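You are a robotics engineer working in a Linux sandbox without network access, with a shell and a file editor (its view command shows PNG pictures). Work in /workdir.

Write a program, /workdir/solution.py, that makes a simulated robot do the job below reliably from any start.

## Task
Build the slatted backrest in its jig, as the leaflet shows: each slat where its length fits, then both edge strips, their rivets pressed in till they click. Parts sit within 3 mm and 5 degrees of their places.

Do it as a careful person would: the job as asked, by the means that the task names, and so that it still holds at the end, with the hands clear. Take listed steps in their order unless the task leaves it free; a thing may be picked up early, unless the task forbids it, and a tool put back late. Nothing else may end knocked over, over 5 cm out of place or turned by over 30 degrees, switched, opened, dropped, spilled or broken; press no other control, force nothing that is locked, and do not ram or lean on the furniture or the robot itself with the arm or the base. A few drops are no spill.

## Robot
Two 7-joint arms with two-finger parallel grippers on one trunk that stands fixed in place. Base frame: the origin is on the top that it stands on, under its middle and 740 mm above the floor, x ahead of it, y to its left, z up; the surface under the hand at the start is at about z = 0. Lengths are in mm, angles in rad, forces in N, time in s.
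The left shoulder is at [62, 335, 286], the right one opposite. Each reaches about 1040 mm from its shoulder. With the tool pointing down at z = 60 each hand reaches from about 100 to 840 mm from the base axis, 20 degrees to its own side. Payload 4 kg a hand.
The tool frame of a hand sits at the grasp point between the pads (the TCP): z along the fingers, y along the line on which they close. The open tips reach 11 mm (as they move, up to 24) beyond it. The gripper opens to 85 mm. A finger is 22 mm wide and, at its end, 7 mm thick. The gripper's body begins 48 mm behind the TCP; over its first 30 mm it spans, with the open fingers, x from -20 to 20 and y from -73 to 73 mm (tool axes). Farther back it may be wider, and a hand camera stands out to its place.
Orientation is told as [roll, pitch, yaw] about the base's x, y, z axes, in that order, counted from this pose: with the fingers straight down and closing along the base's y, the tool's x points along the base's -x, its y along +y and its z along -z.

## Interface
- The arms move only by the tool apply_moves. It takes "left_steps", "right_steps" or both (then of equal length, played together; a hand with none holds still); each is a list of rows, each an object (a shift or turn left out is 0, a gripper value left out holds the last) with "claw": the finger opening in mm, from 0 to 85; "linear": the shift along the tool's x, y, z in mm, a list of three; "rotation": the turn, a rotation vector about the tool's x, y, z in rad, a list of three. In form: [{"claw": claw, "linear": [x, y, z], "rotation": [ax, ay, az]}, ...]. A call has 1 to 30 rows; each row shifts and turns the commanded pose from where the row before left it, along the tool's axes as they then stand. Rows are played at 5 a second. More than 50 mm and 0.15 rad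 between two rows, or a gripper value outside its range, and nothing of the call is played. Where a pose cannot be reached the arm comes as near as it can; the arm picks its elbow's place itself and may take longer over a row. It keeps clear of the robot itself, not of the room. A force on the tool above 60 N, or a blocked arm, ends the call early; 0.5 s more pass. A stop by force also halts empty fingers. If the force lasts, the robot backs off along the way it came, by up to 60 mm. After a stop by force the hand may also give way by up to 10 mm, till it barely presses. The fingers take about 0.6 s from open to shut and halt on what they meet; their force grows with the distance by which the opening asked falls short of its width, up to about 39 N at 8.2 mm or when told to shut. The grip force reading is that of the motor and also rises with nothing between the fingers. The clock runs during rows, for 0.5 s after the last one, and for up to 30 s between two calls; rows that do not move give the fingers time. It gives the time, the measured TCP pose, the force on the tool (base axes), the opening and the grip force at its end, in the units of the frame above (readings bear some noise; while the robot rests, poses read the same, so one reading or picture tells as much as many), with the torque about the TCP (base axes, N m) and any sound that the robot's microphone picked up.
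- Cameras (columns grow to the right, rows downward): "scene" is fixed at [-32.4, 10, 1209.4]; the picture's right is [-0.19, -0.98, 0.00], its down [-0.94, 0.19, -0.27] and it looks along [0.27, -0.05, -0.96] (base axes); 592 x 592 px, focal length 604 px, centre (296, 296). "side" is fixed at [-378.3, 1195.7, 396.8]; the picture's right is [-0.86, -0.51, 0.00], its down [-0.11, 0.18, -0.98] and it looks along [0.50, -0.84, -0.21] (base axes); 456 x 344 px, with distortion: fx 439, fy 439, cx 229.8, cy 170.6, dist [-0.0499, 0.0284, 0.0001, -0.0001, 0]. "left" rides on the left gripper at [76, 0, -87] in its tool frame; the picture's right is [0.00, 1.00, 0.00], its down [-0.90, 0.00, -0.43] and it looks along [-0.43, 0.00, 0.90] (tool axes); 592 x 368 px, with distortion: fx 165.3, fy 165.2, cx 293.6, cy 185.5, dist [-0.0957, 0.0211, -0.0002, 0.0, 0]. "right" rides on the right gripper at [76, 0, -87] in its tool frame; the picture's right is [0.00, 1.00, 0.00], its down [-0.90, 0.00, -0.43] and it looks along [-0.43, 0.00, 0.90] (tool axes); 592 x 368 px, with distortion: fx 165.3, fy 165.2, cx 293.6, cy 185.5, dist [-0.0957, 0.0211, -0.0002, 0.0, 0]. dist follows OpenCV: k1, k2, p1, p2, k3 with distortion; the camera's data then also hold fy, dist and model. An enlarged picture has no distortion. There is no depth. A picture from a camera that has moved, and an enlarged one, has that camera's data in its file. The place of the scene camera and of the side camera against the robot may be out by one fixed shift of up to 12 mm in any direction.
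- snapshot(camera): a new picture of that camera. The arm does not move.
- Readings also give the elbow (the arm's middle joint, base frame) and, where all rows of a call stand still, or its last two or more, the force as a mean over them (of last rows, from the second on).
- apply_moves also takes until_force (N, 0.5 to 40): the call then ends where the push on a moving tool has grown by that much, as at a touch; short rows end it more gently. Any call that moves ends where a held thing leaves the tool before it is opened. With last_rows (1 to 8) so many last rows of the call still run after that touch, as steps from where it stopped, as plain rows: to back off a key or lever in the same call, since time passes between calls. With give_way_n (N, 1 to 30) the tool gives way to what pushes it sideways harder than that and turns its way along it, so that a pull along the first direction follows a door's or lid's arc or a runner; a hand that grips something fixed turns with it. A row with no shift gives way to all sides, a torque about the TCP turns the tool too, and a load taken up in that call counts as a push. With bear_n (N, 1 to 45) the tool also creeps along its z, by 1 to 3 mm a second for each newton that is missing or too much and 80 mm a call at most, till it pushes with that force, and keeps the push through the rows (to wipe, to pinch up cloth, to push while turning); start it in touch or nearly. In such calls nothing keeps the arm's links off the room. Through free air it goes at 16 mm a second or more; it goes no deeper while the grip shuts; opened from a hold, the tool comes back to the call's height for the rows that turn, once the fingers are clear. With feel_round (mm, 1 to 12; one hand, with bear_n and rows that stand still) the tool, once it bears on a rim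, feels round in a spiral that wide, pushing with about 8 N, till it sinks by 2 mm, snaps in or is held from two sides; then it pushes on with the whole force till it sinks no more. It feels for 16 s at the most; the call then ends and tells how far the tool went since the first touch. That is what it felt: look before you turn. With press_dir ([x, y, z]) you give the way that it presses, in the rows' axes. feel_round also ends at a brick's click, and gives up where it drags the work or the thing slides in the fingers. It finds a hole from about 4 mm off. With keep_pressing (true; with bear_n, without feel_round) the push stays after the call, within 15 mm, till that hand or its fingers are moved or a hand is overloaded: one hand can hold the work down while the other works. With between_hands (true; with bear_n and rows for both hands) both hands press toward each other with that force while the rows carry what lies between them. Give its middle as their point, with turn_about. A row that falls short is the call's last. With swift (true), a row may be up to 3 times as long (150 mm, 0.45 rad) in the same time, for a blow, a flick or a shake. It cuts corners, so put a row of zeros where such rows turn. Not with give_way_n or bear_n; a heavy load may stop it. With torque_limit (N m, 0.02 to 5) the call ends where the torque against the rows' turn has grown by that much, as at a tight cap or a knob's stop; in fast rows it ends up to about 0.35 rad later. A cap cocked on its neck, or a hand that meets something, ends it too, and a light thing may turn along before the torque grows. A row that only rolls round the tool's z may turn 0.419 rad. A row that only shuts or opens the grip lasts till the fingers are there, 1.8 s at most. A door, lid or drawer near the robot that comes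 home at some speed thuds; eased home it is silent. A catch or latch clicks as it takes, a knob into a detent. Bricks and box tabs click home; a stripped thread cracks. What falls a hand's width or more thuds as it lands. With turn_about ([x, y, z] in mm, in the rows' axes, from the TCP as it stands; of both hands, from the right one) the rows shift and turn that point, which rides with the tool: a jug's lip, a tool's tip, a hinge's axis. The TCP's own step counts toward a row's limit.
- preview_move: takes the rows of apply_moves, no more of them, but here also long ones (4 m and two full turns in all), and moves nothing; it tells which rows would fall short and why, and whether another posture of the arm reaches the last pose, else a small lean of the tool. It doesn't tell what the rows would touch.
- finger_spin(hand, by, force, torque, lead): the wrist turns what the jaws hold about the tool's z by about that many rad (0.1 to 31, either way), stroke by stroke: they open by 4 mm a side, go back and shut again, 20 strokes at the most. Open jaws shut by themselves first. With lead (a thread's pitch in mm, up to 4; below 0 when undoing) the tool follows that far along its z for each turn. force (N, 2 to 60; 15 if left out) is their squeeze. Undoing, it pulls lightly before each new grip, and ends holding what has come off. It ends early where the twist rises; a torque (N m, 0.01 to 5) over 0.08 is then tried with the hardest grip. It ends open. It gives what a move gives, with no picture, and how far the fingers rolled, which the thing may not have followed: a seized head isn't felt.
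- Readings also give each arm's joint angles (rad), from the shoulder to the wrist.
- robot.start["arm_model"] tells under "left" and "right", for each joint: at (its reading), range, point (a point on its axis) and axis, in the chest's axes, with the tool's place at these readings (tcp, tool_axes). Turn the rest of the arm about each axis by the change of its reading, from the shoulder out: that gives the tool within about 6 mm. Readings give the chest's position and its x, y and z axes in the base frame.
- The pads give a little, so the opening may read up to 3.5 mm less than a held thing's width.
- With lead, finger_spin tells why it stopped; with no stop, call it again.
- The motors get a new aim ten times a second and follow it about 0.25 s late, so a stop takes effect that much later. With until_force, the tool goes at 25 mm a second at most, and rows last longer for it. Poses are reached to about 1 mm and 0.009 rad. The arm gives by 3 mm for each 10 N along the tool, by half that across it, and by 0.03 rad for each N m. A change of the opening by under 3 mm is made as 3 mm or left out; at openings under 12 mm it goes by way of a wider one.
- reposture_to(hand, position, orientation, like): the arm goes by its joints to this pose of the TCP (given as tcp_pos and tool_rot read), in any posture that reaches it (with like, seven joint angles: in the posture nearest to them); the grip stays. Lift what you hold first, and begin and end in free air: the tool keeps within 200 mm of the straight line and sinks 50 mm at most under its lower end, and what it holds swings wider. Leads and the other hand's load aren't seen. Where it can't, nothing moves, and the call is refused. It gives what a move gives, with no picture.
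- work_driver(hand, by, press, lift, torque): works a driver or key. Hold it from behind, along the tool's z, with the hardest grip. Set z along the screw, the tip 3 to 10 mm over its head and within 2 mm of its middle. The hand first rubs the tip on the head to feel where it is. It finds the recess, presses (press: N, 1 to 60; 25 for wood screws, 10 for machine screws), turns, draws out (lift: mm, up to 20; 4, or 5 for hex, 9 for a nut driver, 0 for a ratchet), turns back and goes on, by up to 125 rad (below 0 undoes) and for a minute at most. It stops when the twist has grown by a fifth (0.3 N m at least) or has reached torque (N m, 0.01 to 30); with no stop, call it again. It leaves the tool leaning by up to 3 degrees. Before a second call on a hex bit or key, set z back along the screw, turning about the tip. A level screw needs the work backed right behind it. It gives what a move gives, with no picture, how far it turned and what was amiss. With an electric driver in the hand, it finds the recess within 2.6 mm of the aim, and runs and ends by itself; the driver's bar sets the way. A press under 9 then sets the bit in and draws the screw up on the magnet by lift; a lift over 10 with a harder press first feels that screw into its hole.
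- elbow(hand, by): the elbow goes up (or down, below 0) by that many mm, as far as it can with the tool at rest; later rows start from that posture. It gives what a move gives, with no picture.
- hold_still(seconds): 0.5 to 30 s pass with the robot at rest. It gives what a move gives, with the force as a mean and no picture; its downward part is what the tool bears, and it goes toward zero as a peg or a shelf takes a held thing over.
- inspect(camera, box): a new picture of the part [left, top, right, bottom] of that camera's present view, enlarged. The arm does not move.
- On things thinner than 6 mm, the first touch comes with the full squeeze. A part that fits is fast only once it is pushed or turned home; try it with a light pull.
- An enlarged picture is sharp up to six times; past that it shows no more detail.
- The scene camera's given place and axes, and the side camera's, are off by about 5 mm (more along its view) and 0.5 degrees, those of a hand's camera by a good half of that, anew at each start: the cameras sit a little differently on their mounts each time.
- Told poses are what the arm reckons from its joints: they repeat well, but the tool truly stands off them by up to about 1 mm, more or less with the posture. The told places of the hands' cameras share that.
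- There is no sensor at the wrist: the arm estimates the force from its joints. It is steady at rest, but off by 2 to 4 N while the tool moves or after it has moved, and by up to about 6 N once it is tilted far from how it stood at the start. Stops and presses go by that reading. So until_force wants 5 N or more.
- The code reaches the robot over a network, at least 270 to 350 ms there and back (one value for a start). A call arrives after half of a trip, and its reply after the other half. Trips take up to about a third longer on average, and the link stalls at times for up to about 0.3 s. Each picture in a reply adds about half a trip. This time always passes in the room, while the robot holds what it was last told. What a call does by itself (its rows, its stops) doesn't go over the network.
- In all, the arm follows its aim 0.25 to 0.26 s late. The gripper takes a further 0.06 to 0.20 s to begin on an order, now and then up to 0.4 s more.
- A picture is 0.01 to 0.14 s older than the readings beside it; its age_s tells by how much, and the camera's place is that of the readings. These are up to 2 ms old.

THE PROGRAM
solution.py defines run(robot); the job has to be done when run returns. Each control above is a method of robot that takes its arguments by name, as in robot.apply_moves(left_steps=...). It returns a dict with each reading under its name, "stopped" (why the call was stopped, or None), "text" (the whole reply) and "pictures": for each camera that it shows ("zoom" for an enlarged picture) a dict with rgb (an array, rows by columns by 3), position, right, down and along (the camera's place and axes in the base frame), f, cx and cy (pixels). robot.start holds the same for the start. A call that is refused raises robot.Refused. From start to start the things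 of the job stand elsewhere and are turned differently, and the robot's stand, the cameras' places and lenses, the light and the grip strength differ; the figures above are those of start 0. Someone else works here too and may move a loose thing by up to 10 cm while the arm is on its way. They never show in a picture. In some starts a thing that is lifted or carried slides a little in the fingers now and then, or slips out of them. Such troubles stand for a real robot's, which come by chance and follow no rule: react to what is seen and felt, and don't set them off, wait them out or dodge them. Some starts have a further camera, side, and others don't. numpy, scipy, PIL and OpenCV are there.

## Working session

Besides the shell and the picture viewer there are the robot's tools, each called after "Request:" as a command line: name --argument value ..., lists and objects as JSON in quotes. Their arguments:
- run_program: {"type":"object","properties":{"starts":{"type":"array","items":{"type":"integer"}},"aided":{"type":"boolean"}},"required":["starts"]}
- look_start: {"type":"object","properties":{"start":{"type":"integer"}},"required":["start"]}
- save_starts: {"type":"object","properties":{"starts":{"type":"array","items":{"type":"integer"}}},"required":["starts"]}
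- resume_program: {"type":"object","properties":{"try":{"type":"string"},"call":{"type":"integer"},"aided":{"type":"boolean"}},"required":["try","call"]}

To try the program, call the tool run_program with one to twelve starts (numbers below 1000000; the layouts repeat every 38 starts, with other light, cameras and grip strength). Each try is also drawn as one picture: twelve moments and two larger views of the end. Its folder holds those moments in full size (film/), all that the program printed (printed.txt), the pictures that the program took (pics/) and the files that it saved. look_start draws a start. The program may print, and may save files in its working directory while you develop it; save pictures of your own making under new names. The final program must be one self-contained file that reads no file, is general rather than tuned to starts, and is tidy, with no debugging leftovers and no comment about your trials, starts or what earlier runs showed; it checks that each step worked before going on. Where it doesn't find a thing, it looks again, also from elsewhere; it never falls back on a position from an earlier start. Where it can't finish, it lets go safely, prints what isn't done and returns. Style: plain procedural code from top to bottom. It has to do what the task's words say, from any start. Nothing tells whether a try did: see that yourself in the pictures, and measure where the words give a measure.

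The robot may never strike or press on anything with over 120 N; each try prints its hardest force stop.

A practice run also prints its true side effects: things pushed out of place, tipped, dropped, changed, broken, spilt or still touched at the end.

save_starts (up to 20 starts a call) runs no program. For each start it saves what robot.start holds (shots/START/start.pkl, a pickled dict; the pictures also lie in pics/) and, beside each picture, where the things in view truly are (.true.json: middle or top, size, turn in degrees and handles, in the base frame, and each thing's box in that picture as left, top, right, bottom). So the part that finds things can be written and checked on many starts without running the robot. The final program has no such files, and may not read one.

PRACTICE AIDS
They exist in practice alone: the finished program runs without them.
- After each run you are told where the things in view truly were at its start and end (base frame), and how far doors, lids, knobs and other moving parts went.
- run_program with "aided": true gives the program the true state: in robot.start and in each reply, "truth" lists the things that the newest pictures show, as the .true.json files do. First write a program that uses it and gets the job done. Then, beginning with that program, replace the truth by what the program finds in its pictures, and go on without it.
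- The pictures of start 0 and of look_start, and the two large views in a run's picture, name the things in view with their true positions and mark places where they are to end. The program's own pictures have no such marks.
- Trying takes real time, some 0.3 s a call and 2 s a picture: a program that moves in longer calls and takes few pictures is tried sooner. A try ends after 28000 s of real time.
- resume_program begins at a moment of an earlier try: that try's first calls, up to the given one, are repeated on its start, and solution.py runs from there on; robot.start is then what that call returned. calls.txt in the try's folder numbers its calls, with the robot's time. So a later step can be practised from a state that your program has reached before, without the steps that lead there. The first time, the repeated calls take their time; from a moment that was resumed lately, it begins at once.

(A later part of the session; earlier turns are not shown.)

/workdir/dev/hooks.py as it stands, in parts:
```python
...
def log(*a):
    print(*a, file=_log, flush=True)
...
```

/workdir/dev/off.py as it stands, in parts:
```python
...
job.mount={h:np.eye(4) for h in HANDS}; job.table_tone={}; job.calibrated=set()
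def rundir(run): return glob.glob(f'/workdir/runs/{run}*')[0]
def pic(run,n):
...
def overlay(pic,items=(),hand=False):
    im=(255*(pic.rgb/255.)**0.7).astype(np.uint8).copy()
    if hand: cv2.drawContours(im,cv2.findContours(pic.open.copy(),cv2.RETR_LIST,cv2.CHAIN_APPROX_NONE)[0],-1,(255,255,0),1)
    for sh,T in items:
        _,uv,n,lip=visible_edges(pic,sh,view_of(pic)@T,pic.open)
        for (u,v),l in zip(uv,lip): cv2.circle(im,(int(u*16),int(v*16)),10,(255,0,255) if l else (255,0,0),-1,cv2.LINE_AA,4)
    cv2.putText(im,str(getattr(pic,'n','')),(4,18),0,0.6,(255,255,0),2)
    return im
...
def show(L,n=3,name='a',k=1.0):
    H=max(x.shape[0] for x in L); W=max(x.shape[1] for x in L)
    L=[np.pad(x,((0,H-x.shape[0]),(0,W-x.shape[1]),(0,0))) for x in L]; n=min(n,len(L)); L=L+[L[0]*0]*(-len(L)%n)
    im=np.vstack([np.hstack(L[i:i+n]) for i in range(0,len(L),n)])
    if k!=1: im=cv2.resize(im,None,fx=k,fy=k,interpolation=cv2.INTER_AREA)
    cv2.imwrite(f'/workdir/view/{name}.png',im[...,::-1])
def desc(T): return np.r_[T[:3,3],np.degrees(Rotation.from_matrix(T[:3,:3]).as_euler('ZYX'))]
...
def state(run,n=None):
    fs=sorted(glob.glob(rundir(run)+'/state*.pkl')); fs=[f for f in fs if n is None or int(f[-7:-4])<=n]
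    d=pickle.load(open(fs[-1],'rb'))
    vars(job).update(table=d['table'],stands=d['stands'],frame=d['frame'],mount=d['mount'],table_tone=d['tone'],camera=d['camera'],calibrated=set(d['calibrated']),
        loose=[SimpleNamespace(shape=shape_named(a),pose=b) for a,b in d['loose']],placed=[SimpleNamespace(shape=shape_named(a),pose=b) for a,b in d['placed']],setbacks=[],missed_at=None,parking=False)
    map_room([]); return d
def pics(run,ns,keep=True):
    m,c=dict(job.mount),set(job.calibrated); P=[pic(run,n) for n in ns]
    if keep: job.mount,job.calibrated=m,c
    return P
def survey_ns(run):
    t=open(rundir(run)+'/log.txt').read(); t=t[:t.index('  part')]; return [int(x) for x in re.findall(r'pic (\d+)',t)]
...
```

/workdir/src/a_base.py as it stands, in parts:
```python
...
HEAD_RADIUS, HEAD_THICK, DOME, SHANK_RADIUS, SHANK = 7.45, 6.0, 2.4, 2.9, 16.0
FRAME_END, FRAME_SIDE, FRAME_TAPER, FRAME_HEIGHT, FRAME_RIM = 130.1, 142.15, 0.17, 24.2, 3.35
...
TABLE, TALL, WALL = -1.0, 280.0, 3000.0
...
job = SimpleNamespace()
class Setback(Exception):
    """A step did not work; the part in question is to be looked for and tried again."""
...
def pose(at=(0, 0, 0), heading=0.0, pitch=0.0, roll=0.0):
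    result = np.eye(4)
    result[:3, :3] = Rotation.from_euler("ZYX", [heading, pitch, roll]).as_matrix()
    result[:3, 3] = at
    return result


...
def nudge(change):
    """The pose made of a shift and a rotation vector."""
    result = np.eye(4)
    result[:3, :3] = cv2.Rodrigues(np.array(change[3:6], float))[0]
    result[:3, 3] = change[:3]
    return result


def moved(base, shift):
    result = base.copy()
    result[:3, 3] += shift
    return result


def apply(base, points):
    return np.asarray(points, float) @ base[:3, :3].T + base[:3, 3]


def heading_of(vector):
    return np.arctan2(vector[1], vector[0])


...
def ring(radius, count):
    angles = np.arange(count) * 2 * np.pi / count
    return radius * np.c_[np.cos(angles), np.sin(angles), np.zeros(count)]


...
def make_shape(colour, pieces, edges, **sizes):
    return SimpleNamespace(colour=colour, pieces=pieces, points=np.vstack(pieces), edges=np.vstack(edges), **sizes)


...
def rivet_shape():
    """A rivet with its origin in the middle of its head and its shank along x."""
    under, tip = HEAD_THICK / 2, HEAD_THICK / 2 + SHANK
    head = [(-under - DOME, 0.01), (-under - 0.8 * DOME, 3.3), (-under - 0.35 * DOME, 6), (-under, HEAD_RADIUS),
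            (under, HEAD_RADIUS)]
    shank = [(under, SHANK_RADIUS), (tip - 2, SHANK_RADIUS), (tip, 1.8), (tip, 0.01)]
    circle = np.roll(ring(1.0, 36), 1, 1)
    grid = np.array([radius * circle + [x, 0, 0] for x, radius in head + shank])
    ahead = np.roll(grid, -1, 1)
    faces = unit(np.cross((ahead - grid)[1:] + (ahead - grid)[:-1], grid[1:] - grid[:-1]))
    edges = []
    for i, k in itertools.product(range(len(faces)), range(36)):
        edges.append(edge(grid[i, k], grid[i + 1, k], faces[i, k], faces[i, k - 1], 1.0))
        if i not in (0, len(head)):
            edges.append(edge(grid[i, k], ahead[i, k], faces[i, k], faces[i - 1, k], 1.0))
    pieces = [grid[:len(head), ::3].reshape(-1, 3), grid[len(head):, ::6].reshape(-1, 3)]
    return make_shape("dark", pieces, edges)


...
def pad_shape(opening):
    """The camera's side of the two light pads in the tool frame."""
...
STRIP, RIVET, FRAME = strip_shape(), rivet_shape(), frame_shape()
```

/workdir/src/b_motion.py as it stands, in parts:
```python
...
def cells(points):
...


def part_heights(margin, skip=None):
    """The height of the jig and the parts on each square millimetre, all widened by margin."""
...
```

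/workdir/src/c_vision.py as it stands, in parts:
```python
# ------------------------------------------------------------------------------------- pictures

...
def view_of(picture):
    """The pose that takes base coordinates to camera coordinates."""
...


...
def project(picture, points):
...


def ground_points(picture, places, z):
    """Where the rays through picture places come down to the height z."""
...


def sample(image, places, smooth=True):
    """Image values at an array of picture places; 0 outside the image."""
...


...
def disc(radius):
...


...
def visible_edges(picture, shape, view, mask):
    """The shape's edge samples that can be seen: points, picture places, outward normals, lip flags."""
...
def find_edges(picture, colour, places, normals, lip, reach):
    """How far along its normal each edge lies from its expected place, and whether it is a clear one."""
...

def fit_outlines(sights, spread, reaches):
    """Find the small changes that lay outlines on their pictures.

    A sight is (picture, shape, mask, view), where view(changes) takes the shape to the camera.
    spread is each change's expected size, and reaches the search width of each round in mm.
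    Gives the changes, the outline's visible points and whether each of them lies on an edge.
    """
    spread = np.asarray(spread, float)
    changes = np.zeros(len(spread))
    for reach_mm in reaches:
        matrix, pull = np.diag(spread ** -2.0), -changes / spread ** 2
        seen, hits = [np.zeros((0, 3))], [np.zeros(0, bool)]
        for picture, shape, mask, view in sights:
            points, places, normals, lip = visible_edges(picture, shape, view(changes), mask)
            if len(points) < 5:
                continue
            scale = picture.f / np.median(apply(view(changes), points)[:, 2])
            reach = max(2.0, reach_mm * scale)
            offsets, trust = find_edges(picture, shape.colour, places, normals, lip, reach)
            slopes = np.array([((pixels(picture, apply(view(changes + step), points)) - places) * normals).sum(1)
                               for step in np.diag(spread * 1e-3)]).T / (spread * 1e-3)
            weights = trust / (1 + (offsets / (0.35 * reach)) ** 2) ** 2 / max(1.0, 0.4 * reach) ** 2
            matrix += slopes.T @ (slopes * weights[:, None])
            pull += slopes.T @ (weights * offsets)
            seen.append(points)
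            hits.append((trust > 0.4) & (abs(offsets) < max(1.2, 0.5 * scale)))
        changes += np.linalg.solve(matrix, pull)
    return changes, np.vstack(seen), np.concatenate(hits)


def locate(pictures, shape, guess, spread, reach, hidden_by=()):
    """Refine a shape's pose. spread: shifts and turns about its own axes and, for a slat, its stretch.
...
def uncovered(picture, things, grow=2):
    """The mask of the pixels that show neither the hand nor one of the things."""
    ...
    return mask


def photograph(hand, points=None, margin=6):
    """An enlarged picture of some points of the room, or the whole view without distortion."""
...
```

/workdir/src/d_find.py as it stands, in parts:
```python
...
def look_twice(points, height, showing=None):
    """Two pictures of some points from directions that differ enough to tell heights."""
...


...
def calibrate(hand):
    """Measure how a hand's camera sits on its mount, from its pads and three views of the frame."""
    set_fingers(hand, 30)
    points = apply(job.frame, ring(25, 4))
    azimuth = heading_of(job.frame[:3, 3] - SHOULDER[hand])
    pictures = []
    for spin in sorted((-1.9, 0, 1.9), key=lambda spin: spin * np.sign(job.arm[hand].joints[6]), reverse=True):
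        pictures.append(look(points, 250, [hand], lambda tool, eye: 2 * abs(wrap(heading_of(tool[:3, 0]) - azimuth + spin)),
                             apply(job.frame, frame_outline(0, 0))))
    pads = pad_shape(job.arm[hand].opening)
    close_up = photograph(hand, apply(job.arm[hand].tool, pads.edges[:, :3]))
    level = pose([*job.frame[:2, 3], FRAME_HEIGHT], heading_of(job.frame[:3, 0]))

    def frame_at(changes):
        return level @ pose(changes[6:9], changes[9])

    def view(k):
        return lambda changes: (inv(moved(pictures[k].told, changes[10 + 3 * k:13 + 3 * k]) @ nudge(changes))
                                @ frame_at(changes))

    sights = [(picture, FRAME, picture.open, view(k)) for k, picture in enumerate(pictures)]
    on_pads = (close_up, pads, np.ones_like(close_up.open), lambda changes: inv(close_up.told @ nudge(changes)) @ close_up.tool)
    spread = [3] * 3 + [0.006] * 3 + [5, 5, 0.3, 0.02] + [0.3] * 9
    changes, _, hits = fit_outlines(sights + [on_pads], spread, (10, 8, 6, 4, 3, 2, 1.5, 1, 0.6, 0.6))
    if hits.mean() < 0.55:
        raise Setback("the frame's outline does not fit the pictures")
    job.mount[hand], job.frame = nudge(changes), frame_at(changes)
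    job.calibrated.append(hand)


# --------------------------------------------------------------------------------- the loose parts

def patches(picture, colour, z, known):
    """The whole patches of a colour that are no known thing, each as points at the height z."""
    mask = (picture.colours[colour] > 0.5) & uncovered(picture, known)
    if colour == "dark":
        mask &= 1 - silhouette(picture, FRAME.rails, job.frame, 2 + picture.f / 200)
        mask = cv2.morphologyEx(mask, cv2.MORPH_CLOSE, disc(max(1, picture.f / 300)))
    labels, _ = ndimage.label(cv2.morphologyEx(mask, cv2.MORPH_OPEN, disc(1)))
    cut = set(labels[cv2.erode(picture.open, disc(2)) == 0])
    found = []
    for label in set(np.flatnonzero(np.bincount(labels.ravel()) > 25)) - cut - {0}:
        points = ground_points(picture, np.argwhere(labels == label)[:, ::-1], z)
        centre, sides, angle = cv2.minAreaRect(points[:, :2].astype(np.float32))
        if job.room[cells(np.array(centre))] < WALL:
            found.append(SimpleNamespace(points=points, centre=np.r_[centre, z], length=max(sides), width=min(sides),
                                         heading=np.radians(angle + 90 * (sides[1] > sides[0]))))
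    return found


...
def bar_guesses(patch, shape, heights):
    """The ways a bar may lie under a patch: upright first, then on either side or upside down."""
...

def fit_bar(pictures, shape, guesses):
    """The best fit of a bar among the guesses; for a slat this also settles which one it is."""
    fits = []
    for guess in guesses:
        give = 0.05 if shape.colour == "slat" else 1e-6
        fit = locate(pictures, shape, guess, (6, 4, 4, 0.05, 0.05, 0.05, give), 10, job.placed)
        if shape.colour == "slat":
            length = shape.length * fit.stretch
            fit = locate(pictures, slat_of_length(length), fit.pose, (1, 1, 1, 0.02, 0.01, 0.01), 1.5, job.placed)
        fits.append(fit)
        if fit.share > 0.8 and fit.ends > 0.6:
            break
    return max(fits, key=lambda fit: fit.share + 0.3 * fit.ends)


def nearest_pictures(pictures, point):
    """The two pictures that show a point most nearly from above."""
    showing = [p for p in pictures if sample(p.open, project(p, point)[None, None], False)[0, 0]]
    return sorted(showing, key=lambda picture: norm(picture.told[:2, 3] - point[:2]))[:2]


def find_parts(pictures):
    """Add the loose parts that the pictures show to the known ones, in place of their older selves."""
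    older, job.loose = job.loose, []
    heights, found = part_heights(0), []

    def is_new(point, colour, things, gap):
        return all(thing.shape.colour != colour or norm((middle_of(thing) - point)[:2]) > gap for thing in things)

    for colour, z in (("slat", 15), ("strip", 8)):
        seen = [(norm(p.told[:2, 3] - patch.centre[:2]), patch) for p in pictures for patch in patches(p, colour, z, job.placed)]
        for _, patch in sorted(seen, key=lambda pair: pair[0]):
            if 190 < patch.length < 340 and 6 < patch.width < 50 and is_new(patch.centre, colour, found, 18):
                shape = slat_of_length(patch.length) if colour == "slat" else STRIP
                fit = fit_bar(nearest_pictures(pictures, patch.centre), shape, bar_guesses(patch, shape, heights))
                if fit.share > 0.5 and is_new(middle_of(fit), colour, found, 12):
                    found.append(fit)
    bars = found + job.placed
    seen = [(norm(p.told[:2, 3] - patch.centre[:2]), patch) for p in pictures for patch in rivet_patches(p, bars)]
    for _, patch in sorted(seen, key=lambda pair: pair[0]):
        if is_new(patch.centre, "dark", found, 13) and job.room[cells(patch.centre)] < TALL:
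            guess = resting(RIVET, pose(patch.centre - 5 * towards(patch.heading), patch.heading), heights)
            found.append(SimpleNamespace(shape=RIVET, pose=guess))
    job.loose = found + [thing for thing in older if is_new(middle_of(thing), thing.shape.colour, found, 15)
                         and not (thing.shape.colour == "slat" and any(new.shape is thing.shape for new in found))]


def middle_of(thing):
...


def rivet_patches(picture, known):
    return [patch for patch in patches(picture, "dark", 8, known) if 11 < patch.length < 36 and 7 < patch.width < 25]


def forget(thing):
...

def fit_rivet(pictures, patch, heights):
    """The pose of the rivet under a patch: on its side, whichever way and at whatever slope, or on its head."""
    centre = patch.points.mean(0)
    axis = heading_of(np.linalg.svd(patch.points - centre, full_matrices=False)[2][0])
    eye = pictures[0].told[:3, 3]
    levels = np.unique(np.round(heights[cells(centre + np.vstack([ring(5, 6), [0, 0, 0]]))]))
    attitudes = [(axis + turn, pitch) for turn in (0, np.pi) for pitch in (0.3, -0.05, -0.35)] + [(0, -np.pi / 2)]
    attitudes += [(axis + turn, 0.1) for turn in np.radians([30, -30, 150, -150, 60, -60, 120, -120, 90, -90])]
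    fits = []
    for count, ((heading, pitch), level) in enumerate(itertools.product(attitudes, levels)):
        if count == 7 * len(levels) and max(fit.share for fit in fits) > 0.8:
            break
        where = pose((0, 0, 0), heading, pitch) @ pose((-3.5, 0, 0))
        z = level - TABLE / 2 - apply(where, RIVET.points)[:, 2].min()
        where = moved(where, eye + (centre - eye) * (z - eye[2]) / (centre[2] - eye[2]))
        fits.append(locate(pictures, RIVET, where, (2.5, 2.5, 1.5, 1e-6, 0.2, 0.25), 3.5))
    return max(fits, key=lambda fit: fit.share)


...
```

```bash
cd /workdir && sed -i "s|def rundir(run): return glob.glob(f'/workdir/runs/{run}\*')\[0\]|def rundir(run): return (glob.glob(f'/workdir/runs/{run}')+glob.glob(f'/workdir/runs/{run}*'))[0]|" dev/off.py && grep -h "calibrated\|^frame\|!!" runs/018_start*/log.txt | cut -c1-150; python dev/t3.py 018_start{1,2,3,13,14,35} 017_start{0,27} 2>&1 | head -1
```

```text
frame [ 365.01 -115.56   24.34    0.23   -0.     -0.  ] 2.4
frame [ 362.38 -117.27   31.5     0.07   -0.      0.04] 2.5
calibrated left [-0.83 -3.43 -0.49  0.24 -0.09  0.08] frame [ 359.92 -115.6    23.38   -0.06    0.      0.  ]
calibrated right [0.7  1.39 9.77 0.05 0.05 0.49] frame [ 361.37 -115.53   23.95    0.01    0.      0.  ]
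frame [ 362.14 -112.29   24.43    0.06    0.01    0.  ] 2.2
frame [ 365.37 -111.81   21.13    0.21   -0.01   -0.01] 2.4
calibrated left [-2.62 -2.04  0.85  0.25 -0.15 -0.28] frame [ 361.14 -114.67   23.37   -0.29    0.      0.  ]
calibrated right [ 2.57 -1.28 -4.    0.28  0.1   0.01] frame [ 361.14 -114.65   24.01   -0.06    0.      0.  ]
frame [365.14 -12.48  19.1    0.02  -0.04   0.03] 2.4
frame [360.24 -10.04  20.1    0.08   0.     0.04] 2.6
calibrated left [ 0.79  1.29 -3.29 -0.16 -0.16  0.35] frame [360.9  -13.82  24.24   0.17   0.     0.  ]
calibrated right [ 1.41  0.64 -6.32  0.29 -0.05  0.15] frame [361.04 -14.83  23.89  -0.08   0.     0.  ]
frame [362.07 -20.21  22.89   0.11   0.01   0.01] 2.4
frame [360.02 -15.05  23.52   0.16  -0.01  -0.02] 2.5
calibrated left [ 0.34 -0.7  -0.78  0.01 -0.19 -0.25] frame [360.37 -14.88  23.92   0.09   0.     0.  ]
!! calibrate Setback: the frame's outline does not fit the pictures pic 16 t 99.8
!! calibrate Setback: the frame's outline does not fit the pictures pic 20 t 117.9
frame [359.79 -18.4   23.72  -0.     0.01  -0.01] 2.3
frame [363.05 -17.72  24.62   0.1   -0.01  -0.01] 2.5
calibrated left [ 2.73  0.09  0.94 -0.07 -0.02 -0.25] frame [360.67 -16.08  23.9    0.12   0.     0.  ]
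calibrated right [ 0.54 -1.97  5.81  0.    0.22  0.33] frame [360.84 -14.38  24.19   0.17   0.     0.  ]
frame [358.19 -16.82  24.4    0.04  -0.01  -0.01] 2.4
frame [362.18 -18.24  24.63   0.08  -0.01  -0.  ] 2.5
calibrated left [ 0.96  1.12  1.84 -0.    0.06 -0.21] frame [360.55 -15.52  23.6    0.07   0.     0.  ]
calibrated right [ 1.99  2.33  2.34 -0.33 -0.08 -0.2 ] frame [361.83 -14.92  24.46   0.23   0.     0.  ]
018_start1 3(1,-2.1 0.78/0.96) 0(1,-4.1 0.98/0.87) 2(1,-1.2 0.79/0.97) 4(1,-0.7 0.78/0.97) 6(1,-1.4 0.90/0.98) 1(1,-1.2 0.82/0.97) 5(0,-0.1 0.99/0.98) p(1,-1.0 0.81/0.97) p(0,-0.0 1.00/1.00) r1 r3 r4 r3
```

View /workdir/view/a.png

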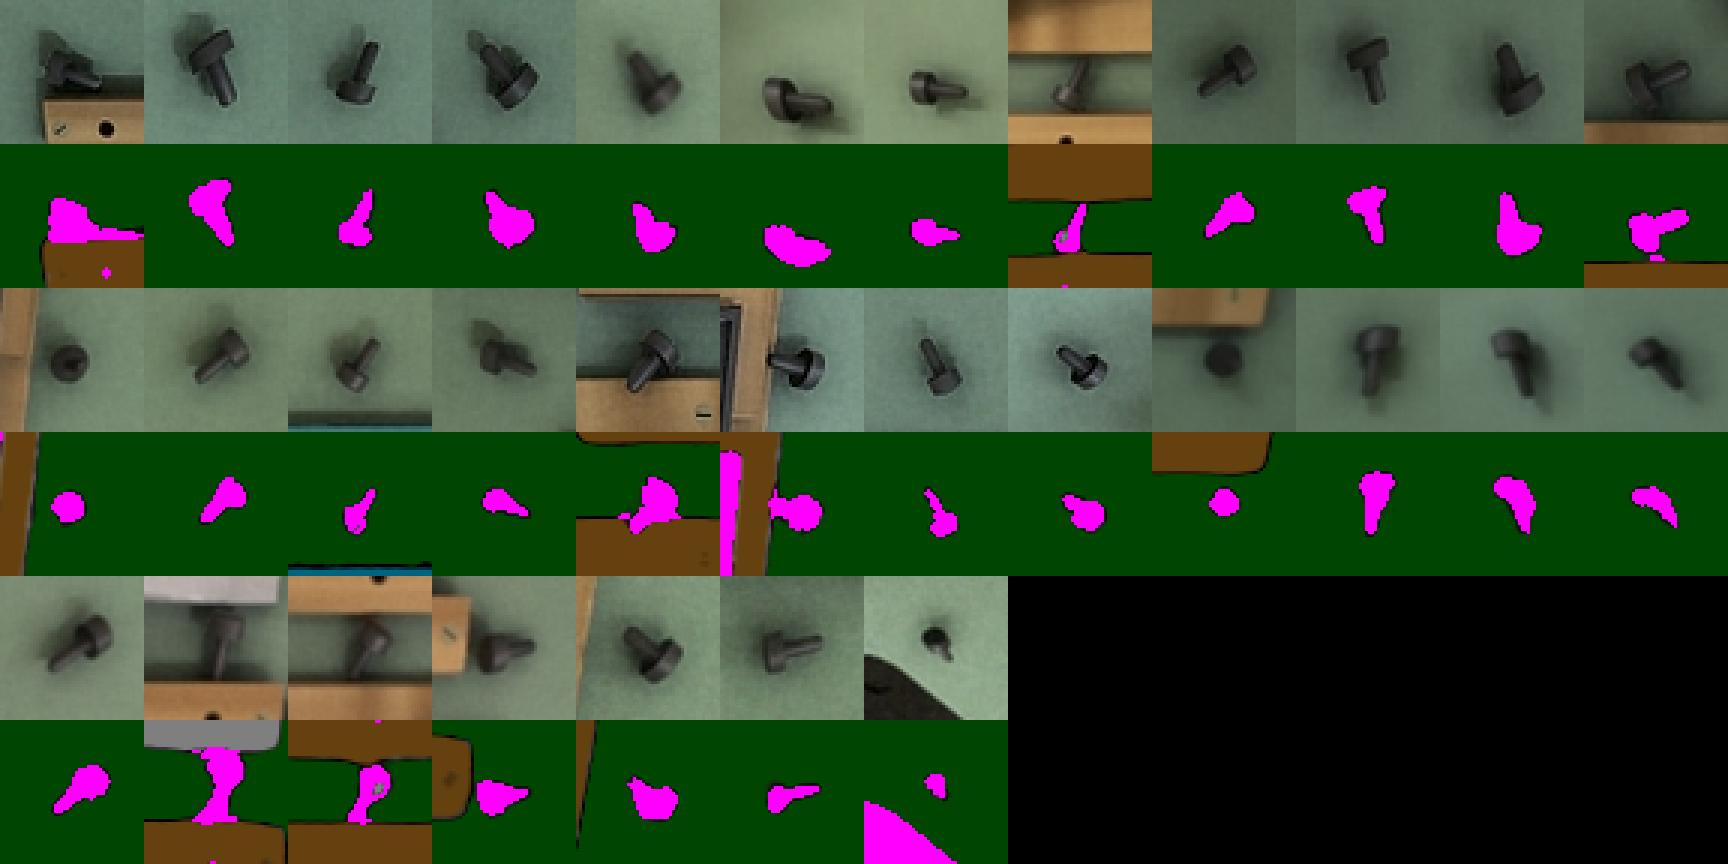

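View /workdir/view/b.png

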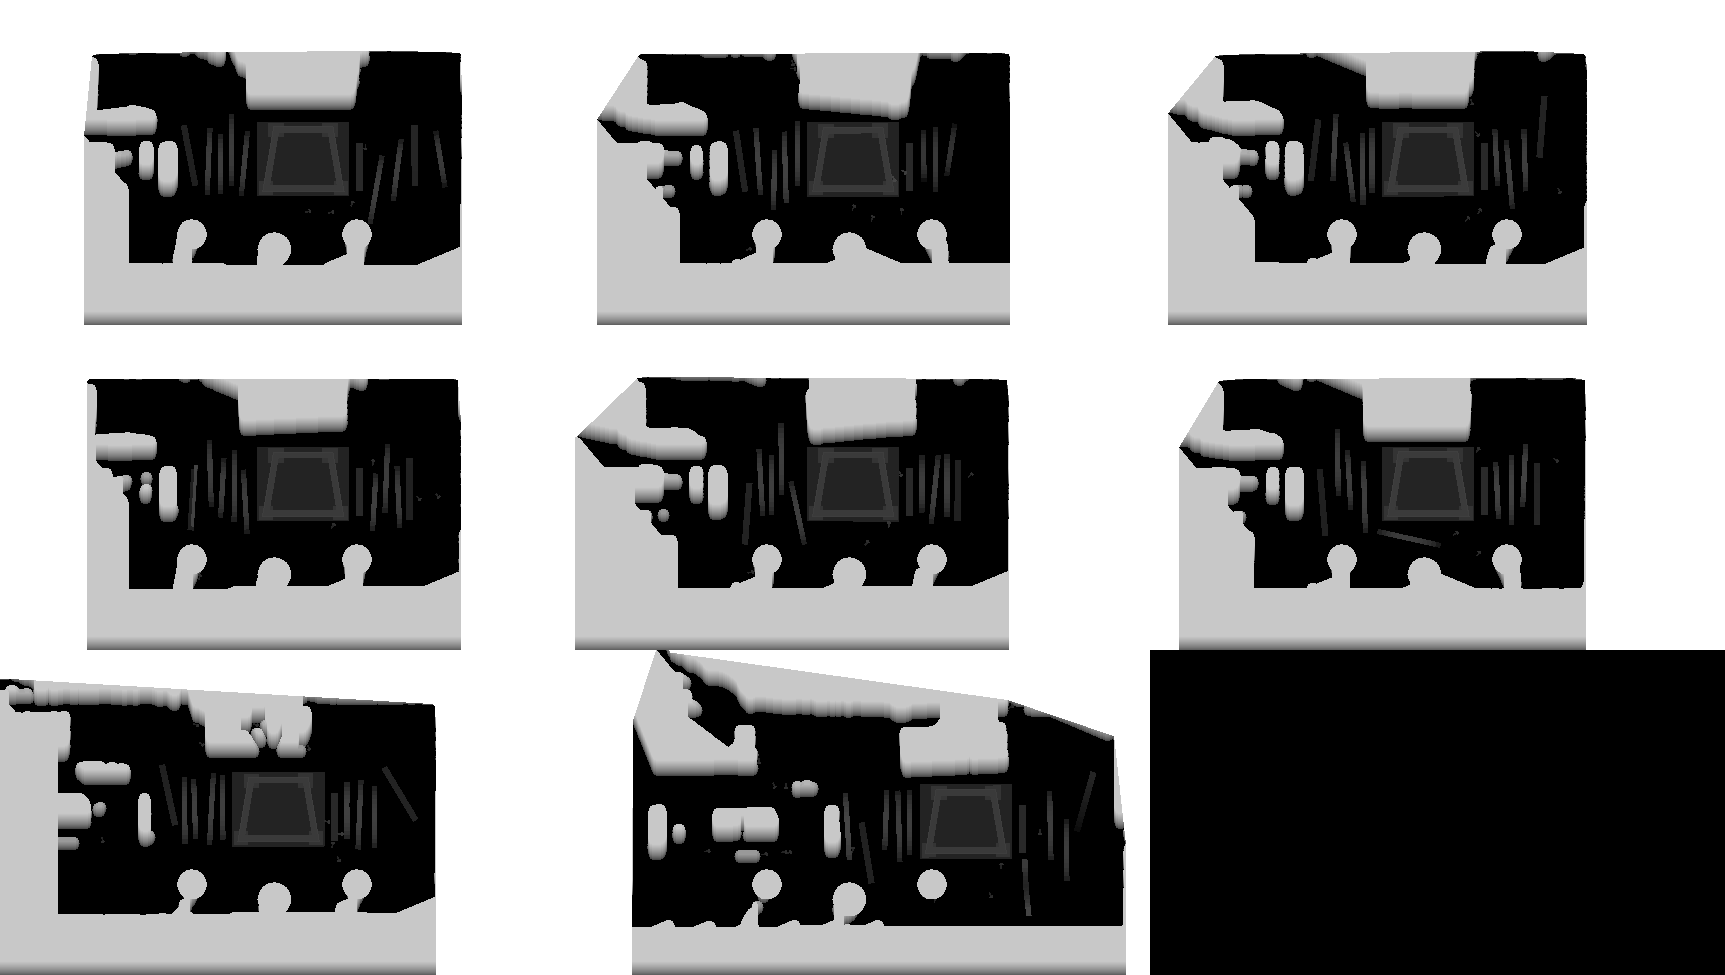

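```bash
cd /workdir && python - <<'E'
s=open('src/d_find.py').read()
a=s.index("    level = pose([*job.frame[:2, 3], FRAME_HEIGHT]"); b=s.index("# ------------------------------------------------------------------------"+"--------- the loose parts")
s=s[:a]+'''    job.mount[hand], job.frame = fit_mount(pictures, close_up)
    job.calibrated.append(hand)


def fit_mount(pictures, close_up):
    """The camera's true pose against its told one, and the frame's pose. Each view may be a little off."""
    level = pose([*job.frame[:2, 3], FRAME_HEIGHT + TABLE / 2], heading_of(job.frame[:3, 0]))

    def frame_at(changes):
        return level @ pose(changes[6:9], changes[9])

    def view(k):
        return lambda changes: (inv(moved(pictures[k].told, changes[10 + 3 * k:13 + 3 * k]) @ nudge(changes))
                                @ frame_at(changes))

    sights = [(picture, FRAME, picture.open, view(k)) for k, picture in enumerate(pictures)]
    spread = [5, 5, 9] + [0.007] * 3 + [8, 8, 0.3, 0.02] + [0.3] * 9
    changes, _, hits = fit_outlines(sights, spread, (16, 14, 12, 10, 8, 6, 4, 3, 2, 1.5, 1, 0.6))
    if hits.mean() < 0.55:
        raise Setback("the frame's outline does not fit the pictures")
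    sights.append((close_up, pad_shape(close_up.opening), np.ones_like(close_up.open),
                   lambda changes: inv(close_up.told @ nudge(changes)) @ close_up.tool))
    changes, _, _ = fit_outlines(sights, spread, (1.5, 1.2, 1, 0.6, 0.6), changes)
    return nudge(changes), frame_at(changes)


'''+s[b:]
s=s.replace('''    pads = pad_shape(job.arm[hand].opening)
    close_up = photograph(hand, apply(job.arm[hand].tool, pads.edges[:, :3]))
''','''    close_up = photograph(hand, apply(job.arm[hand].tool, pad_shape(30).edges[:, :3]), 15)
''')
s=s.replace('''        mask = cv2.morphologyEx(mask, cv2.MORPH_CLOSE, disc(max(1, picture.f / 300)))
    labels, _ = ndimage.label(cv2.morphologyEx(mask, cv2.MORPH_OPEN, disc(1)))
''','''        mask = cv2.morphologyEx(mask, cv2.MORPH_CLOSE, disc(max(1, scale)))
    labels, _ = ndimage.label(cv2.morphologyEx(mask, cv2.MORPH_OPEN, disc(max(1, (2.4 if colour == "dark" else 1) * scale))))
''').replace('''    mask = (picture.colours[colour] > 0.5) & uncovered(picture, known)
''','''    mask = (picture.colours[colour] > 0.5) & uncovered(picture, known)
    scale = picture.f / (picture.told[2, 3] - z)
''').replace("job.frame, 2 + picture.f / 200)","job.frame, 1 + 2 * scale)").replace("ravel()) > 25))","ravel()) > 35 * scale ** 2))")
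s=s.replace("11 < patch.length < 36 and 7 < patch.width < 25","7 < patch.length < 38 and 5 < patch.width < 27")
s=s.replace('''    return sorted(showing, key=lambda picture: norm(picture.told[:2, 3] - point[:2]))[:2]
''','''    showing = [picture for picture in showing if picture.hand in job.calibrated] or showing
    return sorted(showing, key=lambda picture: norm(picture.told[:2, 3] - point[:2]))[:2]
''')
s=s.replace('''    def is_new(point, colour, things, gap):
        return all(thing.shape.colour != colour or norm((middle_of(thing) - point)[:2]) > gap for thing in things)
''','''    def is_new(point, colour, things):
        spines = [middle_of(thing) + np.linspace(-0.3, 0.3, 15)[:, None] * thing.shape.length * thing.pose[:3, 0]
                  for thing in things if thing.shape.colour == colour]
        return all(norm((spine - point)[:, :2], axis=1).min() > 13 for spine in spines)
''').replace("found, 18)","found)").replace("found, 12)","found)").replace("found, 13)","found)").replace("found, 15)","found)")
s=s.replace("if fit.share > 0.8 and fit.ends > 0.6:","if is_sure(fit):")
s=s.replace('''def fit_bar(pictures''','''def is_sure(fit):
    return fit.share > 0.72 and fit.ends > 0.6


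def fit_bar(pictures''')
s=s.replace('''            found.append(SimpleNamespace(shape=RIVET, pose=guess))''','''            found.append(SimpleNamespace(shape=RIVET, pose=guess, share=0.0, ends=0.0))''')
a=s.index("def fit_rivet"); b=s.index("def survey")
s=s[:a]+'''def rivet_guesses(picture, near):
    """The poses at which a rivet's outline runs best along the steps from dark to light round a point."""
    scale = picture.f / norm(picture.told[:3, 3] - near)
    light = cv2.GaussianBlur(np.log(picture.rgb.mean(2) + 4), (0, 0), 0.5 * scale)
    slopes = np.dstack(np.gradient(light)[::-1]) * scale
    slopes = (slopes / (norm(slopes, axis=2, keepdims=True) + 0.06)).astype(np.float32)
    shifts = scale * np.stack(np.meshgrid(*[np.arange(-12, 12.1, 0.5)] * 2), -1).reshape(-1, 1, 2)
    matches = []
    for heading, pitch in [*itertools.product(np.radians(np.arange(0, 360, 10)), (0.3, -0.05, -0.35)), (0, -np.pi / 2)]:
        where = pose(near, heading, pitch) @ pose((-3.5, 0, 0))
        _, places, normals, _ = visible_edges(picture, RIVET, view_of(picture) @ where, picture.open)
        if len(places) > 20:
            scores = (sample(slopes, places + shifts) * normals).sum((1, 2)) / (len(places) + 25)
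            shift = ground_points(picture, project(picture, near) + shifts[scores.argmax()], near[2])[0] - near
            matches.append((scores.max(), moved(where, shift)))
    return [where for _, where in sorted(matches, key=lambda match: -match[0])[:6]]


def fit_rivet(pictures, near, heights):
    """The pose of a rivet that lies near a point, on the table or on whatever else is there."""
    eye = inv(view_of(pictures[0]))[:3, 3]
    fits = []
    for guess in rivet_guesses(pictures[0], near):
        lowest = apply(guess, RIVET.points)[:, 2].min()
        for level in np.unique(np.round(heights[cells(guess[:3, 3] + ring(4, 6))])):
            ray = guess[:3, 3] - eye
            where = moved(guess, ray * (level - TABLE / 2 - lowest) / ray[2])
            fits.append(locate(pictures, RIVET, where, (1.5, 1.5, 1.5, 1e-6, 0.15, 0.15), 2.0))
    return max(fits, key=lambda fit: fit.share, default=SimpleNamespace(share=0))


def examine(thing):
    """Measure from close by how a part lies, and which slat it is."""
    forget(thing)
    near = middle_of(thing)
    others, job.loose = job.loose, [other for other in job.loose if other.shape is not RIVET]
    heights, job.loose = part_heights(0), others
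    if thing.shape is RIVET:
        fit = fit_rivet(look_twice(near + ring(22, 4), 190), near, heights)
        sure = fit.share > 0.7
    else:
        pictures = look_twice(apply(thing.pose, thing.shape.points), 260)
        patch = SimpleNamespace(centre=near, heading=heading_of(thing.pose[:3, 0]))
        fit = fit_bar(pictures, thing.shape, [thing.pose] + bar_guesses(patch, thing.shape, heights))
        sure = fit.share > 0.6 and fit.ends > 0.4
    if not sure:
        job.missed_at = near
        raise Setback("the part does not lie where it was seen")
    job.loose = [other for other in job.loose if norm(middle_of(other) - middle_of(fit)) > 10] + [fit]
    return fit


'''+s[b:]
open('src/d_find.py','w').write(s)
s=open('src/c_vision.py').read()
s=s.replace("def fit_outlines(sights, spread, reaches):","def fit_outlines(sights, spread, reaches, changes=0.0):").replace("    changes = np.zeros(len(spread))\n","    changes = changes + np.zeros(len(spread))\n")
open('src/c_vision.py','w').write(s)
s=open('src/a_base.py').read()
s=s.replace('''grid[len(head):, ::6].reshape(-1, 3)]
    return make_shape("dark", pieces, edges)''','''grid[len(head):, ::6].reshape(-1, 3)]
    return make_shape("dark", pieces, edges, length=tip + under + DOME, width=2 * HEAD_RADIUS)''')
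open('src/a_base.py','w').write(s)
E
cat > dev/t4.py <<'E'
exec(open('/workdir/dev/off.py').read())
L=[]
for run in sys.argv[1:]:
    t=open(rundir(run)+'/log.txt').read(); n0=max(survey_ns(run))+1; state(run,n0)
    for k in (0,4):
        try: P=pics(run,range(n0+k,n0+k+4))
        except Exception: continue
        h=P[0].hand
        for p in P: p.open=cv2.erode(p.open,disc(1))
        m,f=fit_mount(P[:3],P[3]); job.mount[h]=m; p=P[3]
        _,uv,n,lip=visible_edges(p,pad_shape(p.opening),view_of(p)@p.tool,p.open*0+1); off,tr=find_edges(p,'dark',uv,n,lip,5)
        print(run,h,desc(m),desc(f)[:4],'pad',np.array([np.median(x) for x in np.split(off,[30,43,56,86,99])]),tr.mean().round(2))
        im=overlay(p)
        for u,v in uv: cv2.circle(im,(int(u),int(v)),1,(255,0,0),-1)
        L.append(im)
show(L[:6],3,k=0.7)
E
python dev/t4.py 018_start{2,1,3,13,14,35}; python dev/t3.py 018_start{1,3,13,14,35} 017_start{0,27} 2>&1 | tail -20
```

```text
018_start2 left [-0.37 -0.95 -1.09  0.12 -0.13 -0.32] [360.36 -14.91  23.9    0.02] pad [-0.03 -0.04  0.34  0.42  0.11  0.96] 0.64
018_start2 right [  1.16   0.75 -11.5    0.15   0.34  -0.05] [360.8  -16.67  24.07   0.19] pad [ 0.04 -0.47 -1.2   1.34  0.21  0.59] 0.66
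018_start1 left [-0.73 -3.35 -0.33  0.27 -0.12  0.09] [ 359.92 -115.57   23.15   -0.11] pad [ 0.24 -0.29 -3.79  0.43  0.39 -2.28] 0.82
018_start1 right [0.71 1.4  9.85 0.05 0.05 0.49] [ 361.36 -115.53   23.77    0.  ] pad [ 0.09 -0.24 -0.94  0.18  0.04 -1.31] 0.81
018_start3 left [ 2.25  0.7   2.03 -0.03  0.05 -0.08] [360.64 -16.07  23.26   0.12] pad [ 0.98 -0.37 -1.83  1.08  0.2  -1.39] 0.84
018_start3 right [ 0.3  -1.97  5.99 -0.14  0.32  0.34] [360.83 -14.39  23.93   0.34] pad [ 0.21 -2.26 -1.15  0.37 -0.04 -0.89] 0.81
018_start13 left [-2.62 -2.31 -0.01 -0.06 -0.1  -0.24] [ 361.27 -115.76   23.74   -0.  ] pad [ 1.39 -0.17 -2.19  0.12 -0.15 -0.26] 0.72
018_start13 right [ 2.53 -1.9  -3.48  0.19  0.14 -0.04] [ 361.17 -114.64   23.35    0.04] pad [ 1.63  1.16 -2.03  0.33  0.82 -2.84] 0.71
018_start14 left [ 0.25  0.88 -3.34 -0.12 -0.1   0.28] [360.9  -13.84  24.     0.16] pad [ 0.02 -2.72  1.31 -0.06 -2.69  0.56] 0.66
018_start14 right [ 1.46  0.68 -6.2   0.3  -0.07  0.16] [361.04 -14.83  23.69  -0.1 ] pad [ 0.51 -0.2  -2.76  0.41 -0.14 -0.99] 0.87
018_start35 left [ 0.98  1.13  1.91  0.01  0.05 -0.21] [360.55 -15.5   23.41   0.06] pad [ 0.16 -0.12 -1.91  0.09  0.13 -1.63] 0.84
018_start35 right [ 1.97  2.46  2.71 -0.39 -0.05 -0.16] [361.84 -14.93  24.13   0.29] pad [-0.06 -1.18 -1.01  0.07  0.02 -0.03] 0.56
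018_start1 3(1,-2.1 0.78/0.96) 0(1,-4.1 0.98/0.87) 2(1,-1.2 0.79/0.97) 4(1,-0.7 0.78/0.97) 6(1,-1.4 0.90/0.98) 1(1,-1.2 0.82/0.97) 5(0,-0.1 0.99/0.98) p(1,-1.0 0.81/0.97) p(0,-0.0 1.00/1.00) r3 r4 r6 r4 GHOST[ 598. -317.] GHOST[710. 127.] GHOST[732. 133.]
018_start3 6(1,-0.0 0.78/0.97) 5(1,-1.2 0.81/0.98) 3(1,0.2 0.78/0.97) 2(1,-0.7 0.79/0.97) 0(1,-0.8 0.92/0.97) 1(1,-0.6 0.82/0.95) 4(0,-0.2 0.79/0.98) p(1,-1.0 0.96/1.00) p(1,-0.4 1.00/1.00) r2 r5 r5 r2
018_start13 6(1,-1.1 0.95/0.96) 3(1,-2.1 0.78/0.97) 5(1,-1.8 0.78/0.96) 0(1,0.2 0.96/0.97) 2(1,-1.4 0.79/0.97) 1(1,-1.7 0.80/0.97) 4(1,-1.8 0.79/0.98) p(1,-1.3 0.80/0.82) p(0,-1.0 0.89/1.00) r2 r7 r3 r3 GHOST[ -8. 300.]
018_start14 5(0,-0.9 0.80/0.96) 0(0,-1.4 0.94/0.97) 2(0,-0.7 0.78/0.97) 1(2,0.0 0.81/0.95) 4(2,0.3 0.81/0.98) 3(2,-0.3 0.78/0.95) 6(2,0.1 0.94/0.97) p(2,-0.0 0.87/0.79) p(1,-0.6 0.75/1.00) r9 r2 r4 r5 GHOST[-10. 309.] GHOST[  5. 393.] GHOST[684. 175.] GHOST[787. 642.]
018_start35 5(1,1.9 0.91/0.98) 6(0,-0.5 0.78/0.95) 0(1,1.9 0.95/0.95) 1(1,-1.3 0.84/0.97) 2(0,2.5 0.89/0.98) 4(1,-1.1 0.83/0.97) 3(1,-2.0 0.65/1.00) p(1,-0.9 0.86/1.00) p(1,1.2 0.98/1.00) r5 r1 r6 r6
017_start0 2(1,0.4 0.84/0.97) 5(0,0.6 0.83/0.95) 6(2,-0.3 0.78/0.95) 1(2,0.6 0.79/0.97) 4(1,0.7 0.91/0.97) 3(1,0.6 0.91/0.97) 0(1,1.9 0.97/0.98) p(2,-0.6 0.80/0.97) p(1,0.5 1.00/1.00) r3 r1 r4 GHOST[429. 344.] r4 GHOST[240. 688.] GHOST[ 605. -137.] GHOST[700.  76.] GHOST[626. 296.] GHOST[720. 303.] GHOST[747. 312.] GHOST[701. 316.] GHOST[ 783. -293.]
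017_start27 3(1,-0.8 0.79/0.97) 6(2,-1.0 0.85/0.97) 4(2,0.1 0.78/0.97) 1(2,-0.1 0.89/0.97) 5(1,-0.7 0.98/0.98) 2(1,-1.6 0.95/0.98) 0(4,-0.6 0.66/0.90 UP?) p(0,-3.0 1.00/1.00) p(1,-0.3 0.87/1.00) GHOST[ 349. -743.] r9 GHOST[454. 255.] GHOST[192. 574.] GHOST[178. 278.] r4 GHOST[522. 678.] GHOST[190. 262.] GHOST[ 529. -450.] GHOST[ 541. -330.] GHOST[ 523. -583.] GHOST[558. 362.] r6 GHOST[  -0. -340.] GHOST[  -3. -236.] GHOST[738.  -3.] GHOST[188. 243.] GHOST[181. 340.]
```

View /workdir/view/b.png

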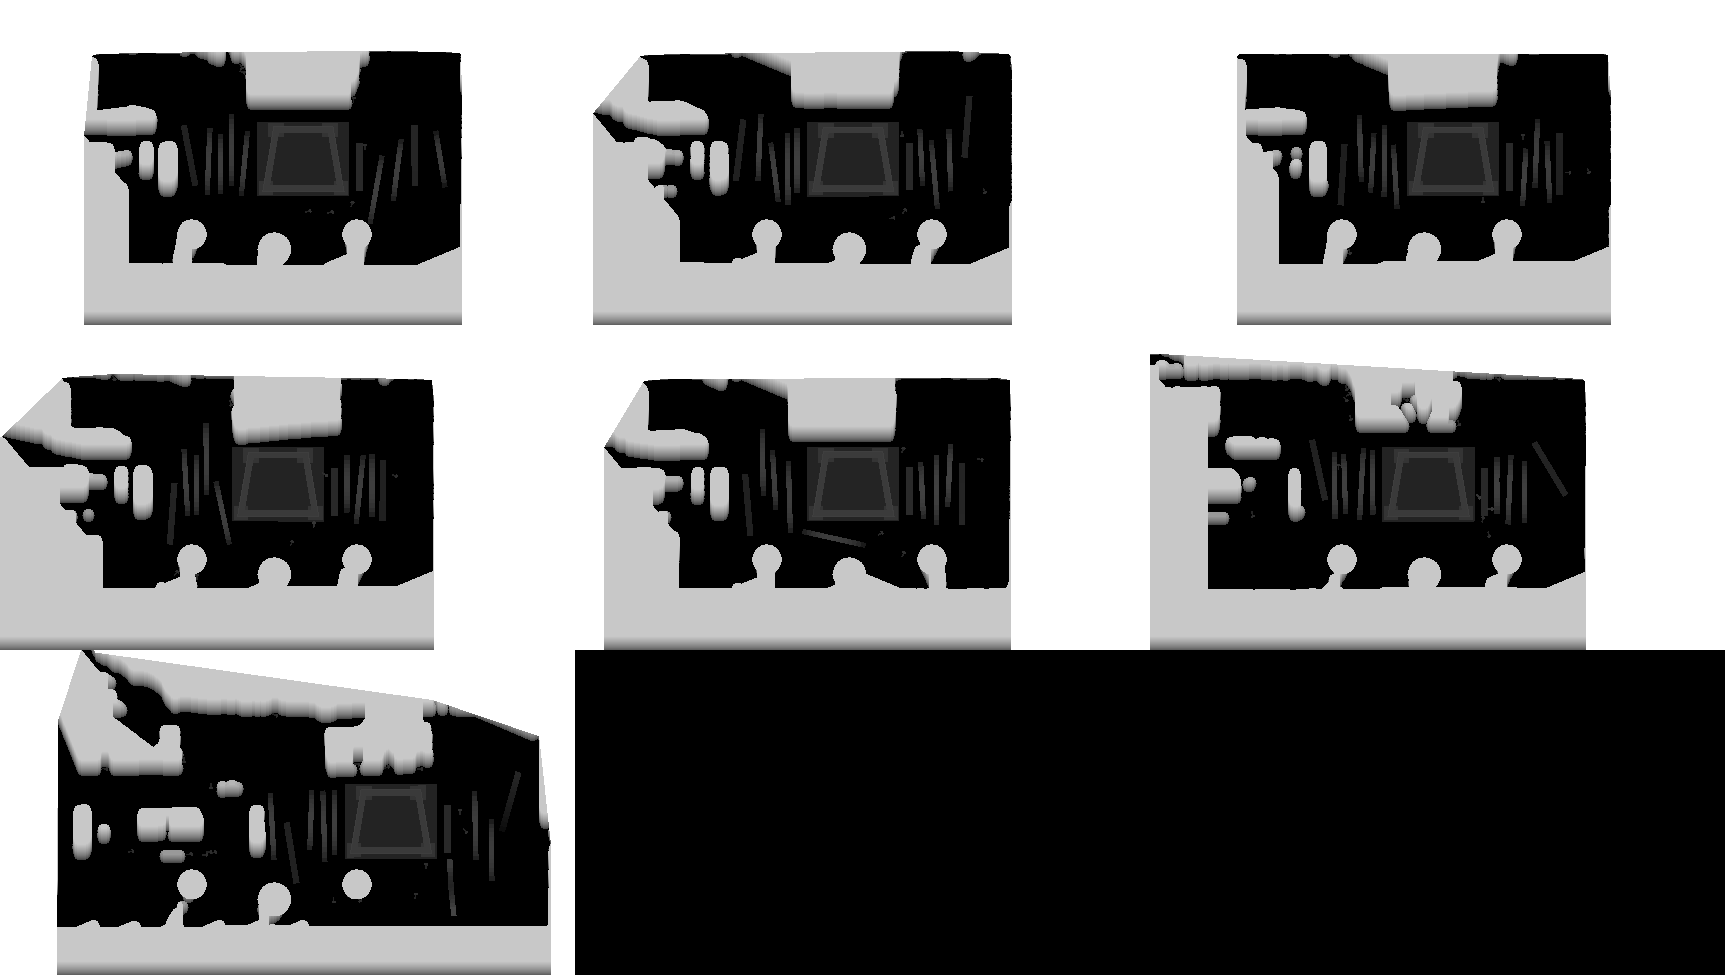

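```bash
cd /workdir && python dev/t4.py 018_start{2,3,14} >/dev/null; python - <<'E'
exec(open('/workdir/dev/off.py').read())
a=cv2.imread('/workdir/view/a.png')
run='018_start3'; n0=max(survey_ns(run))+1; state(run,n0); P=pics(run,range(n0,n0+4)); m,f=fit_mount(P[:3],P[3]); job.mount[P[0].hand]=m
show([overlay(p,[(FRAME,f)]) for p in P[:3]],3,'b',0.7)
cv2.imwrite('/workdir/view/a.png',cv2.resize(np.vstack([a,cv2.imread('/workdir/view/b.png')]),None,fx=1.4,fy=1.4,interpolation=cv2.INTER_CUBIC))
E
```

```text
(no output)
```

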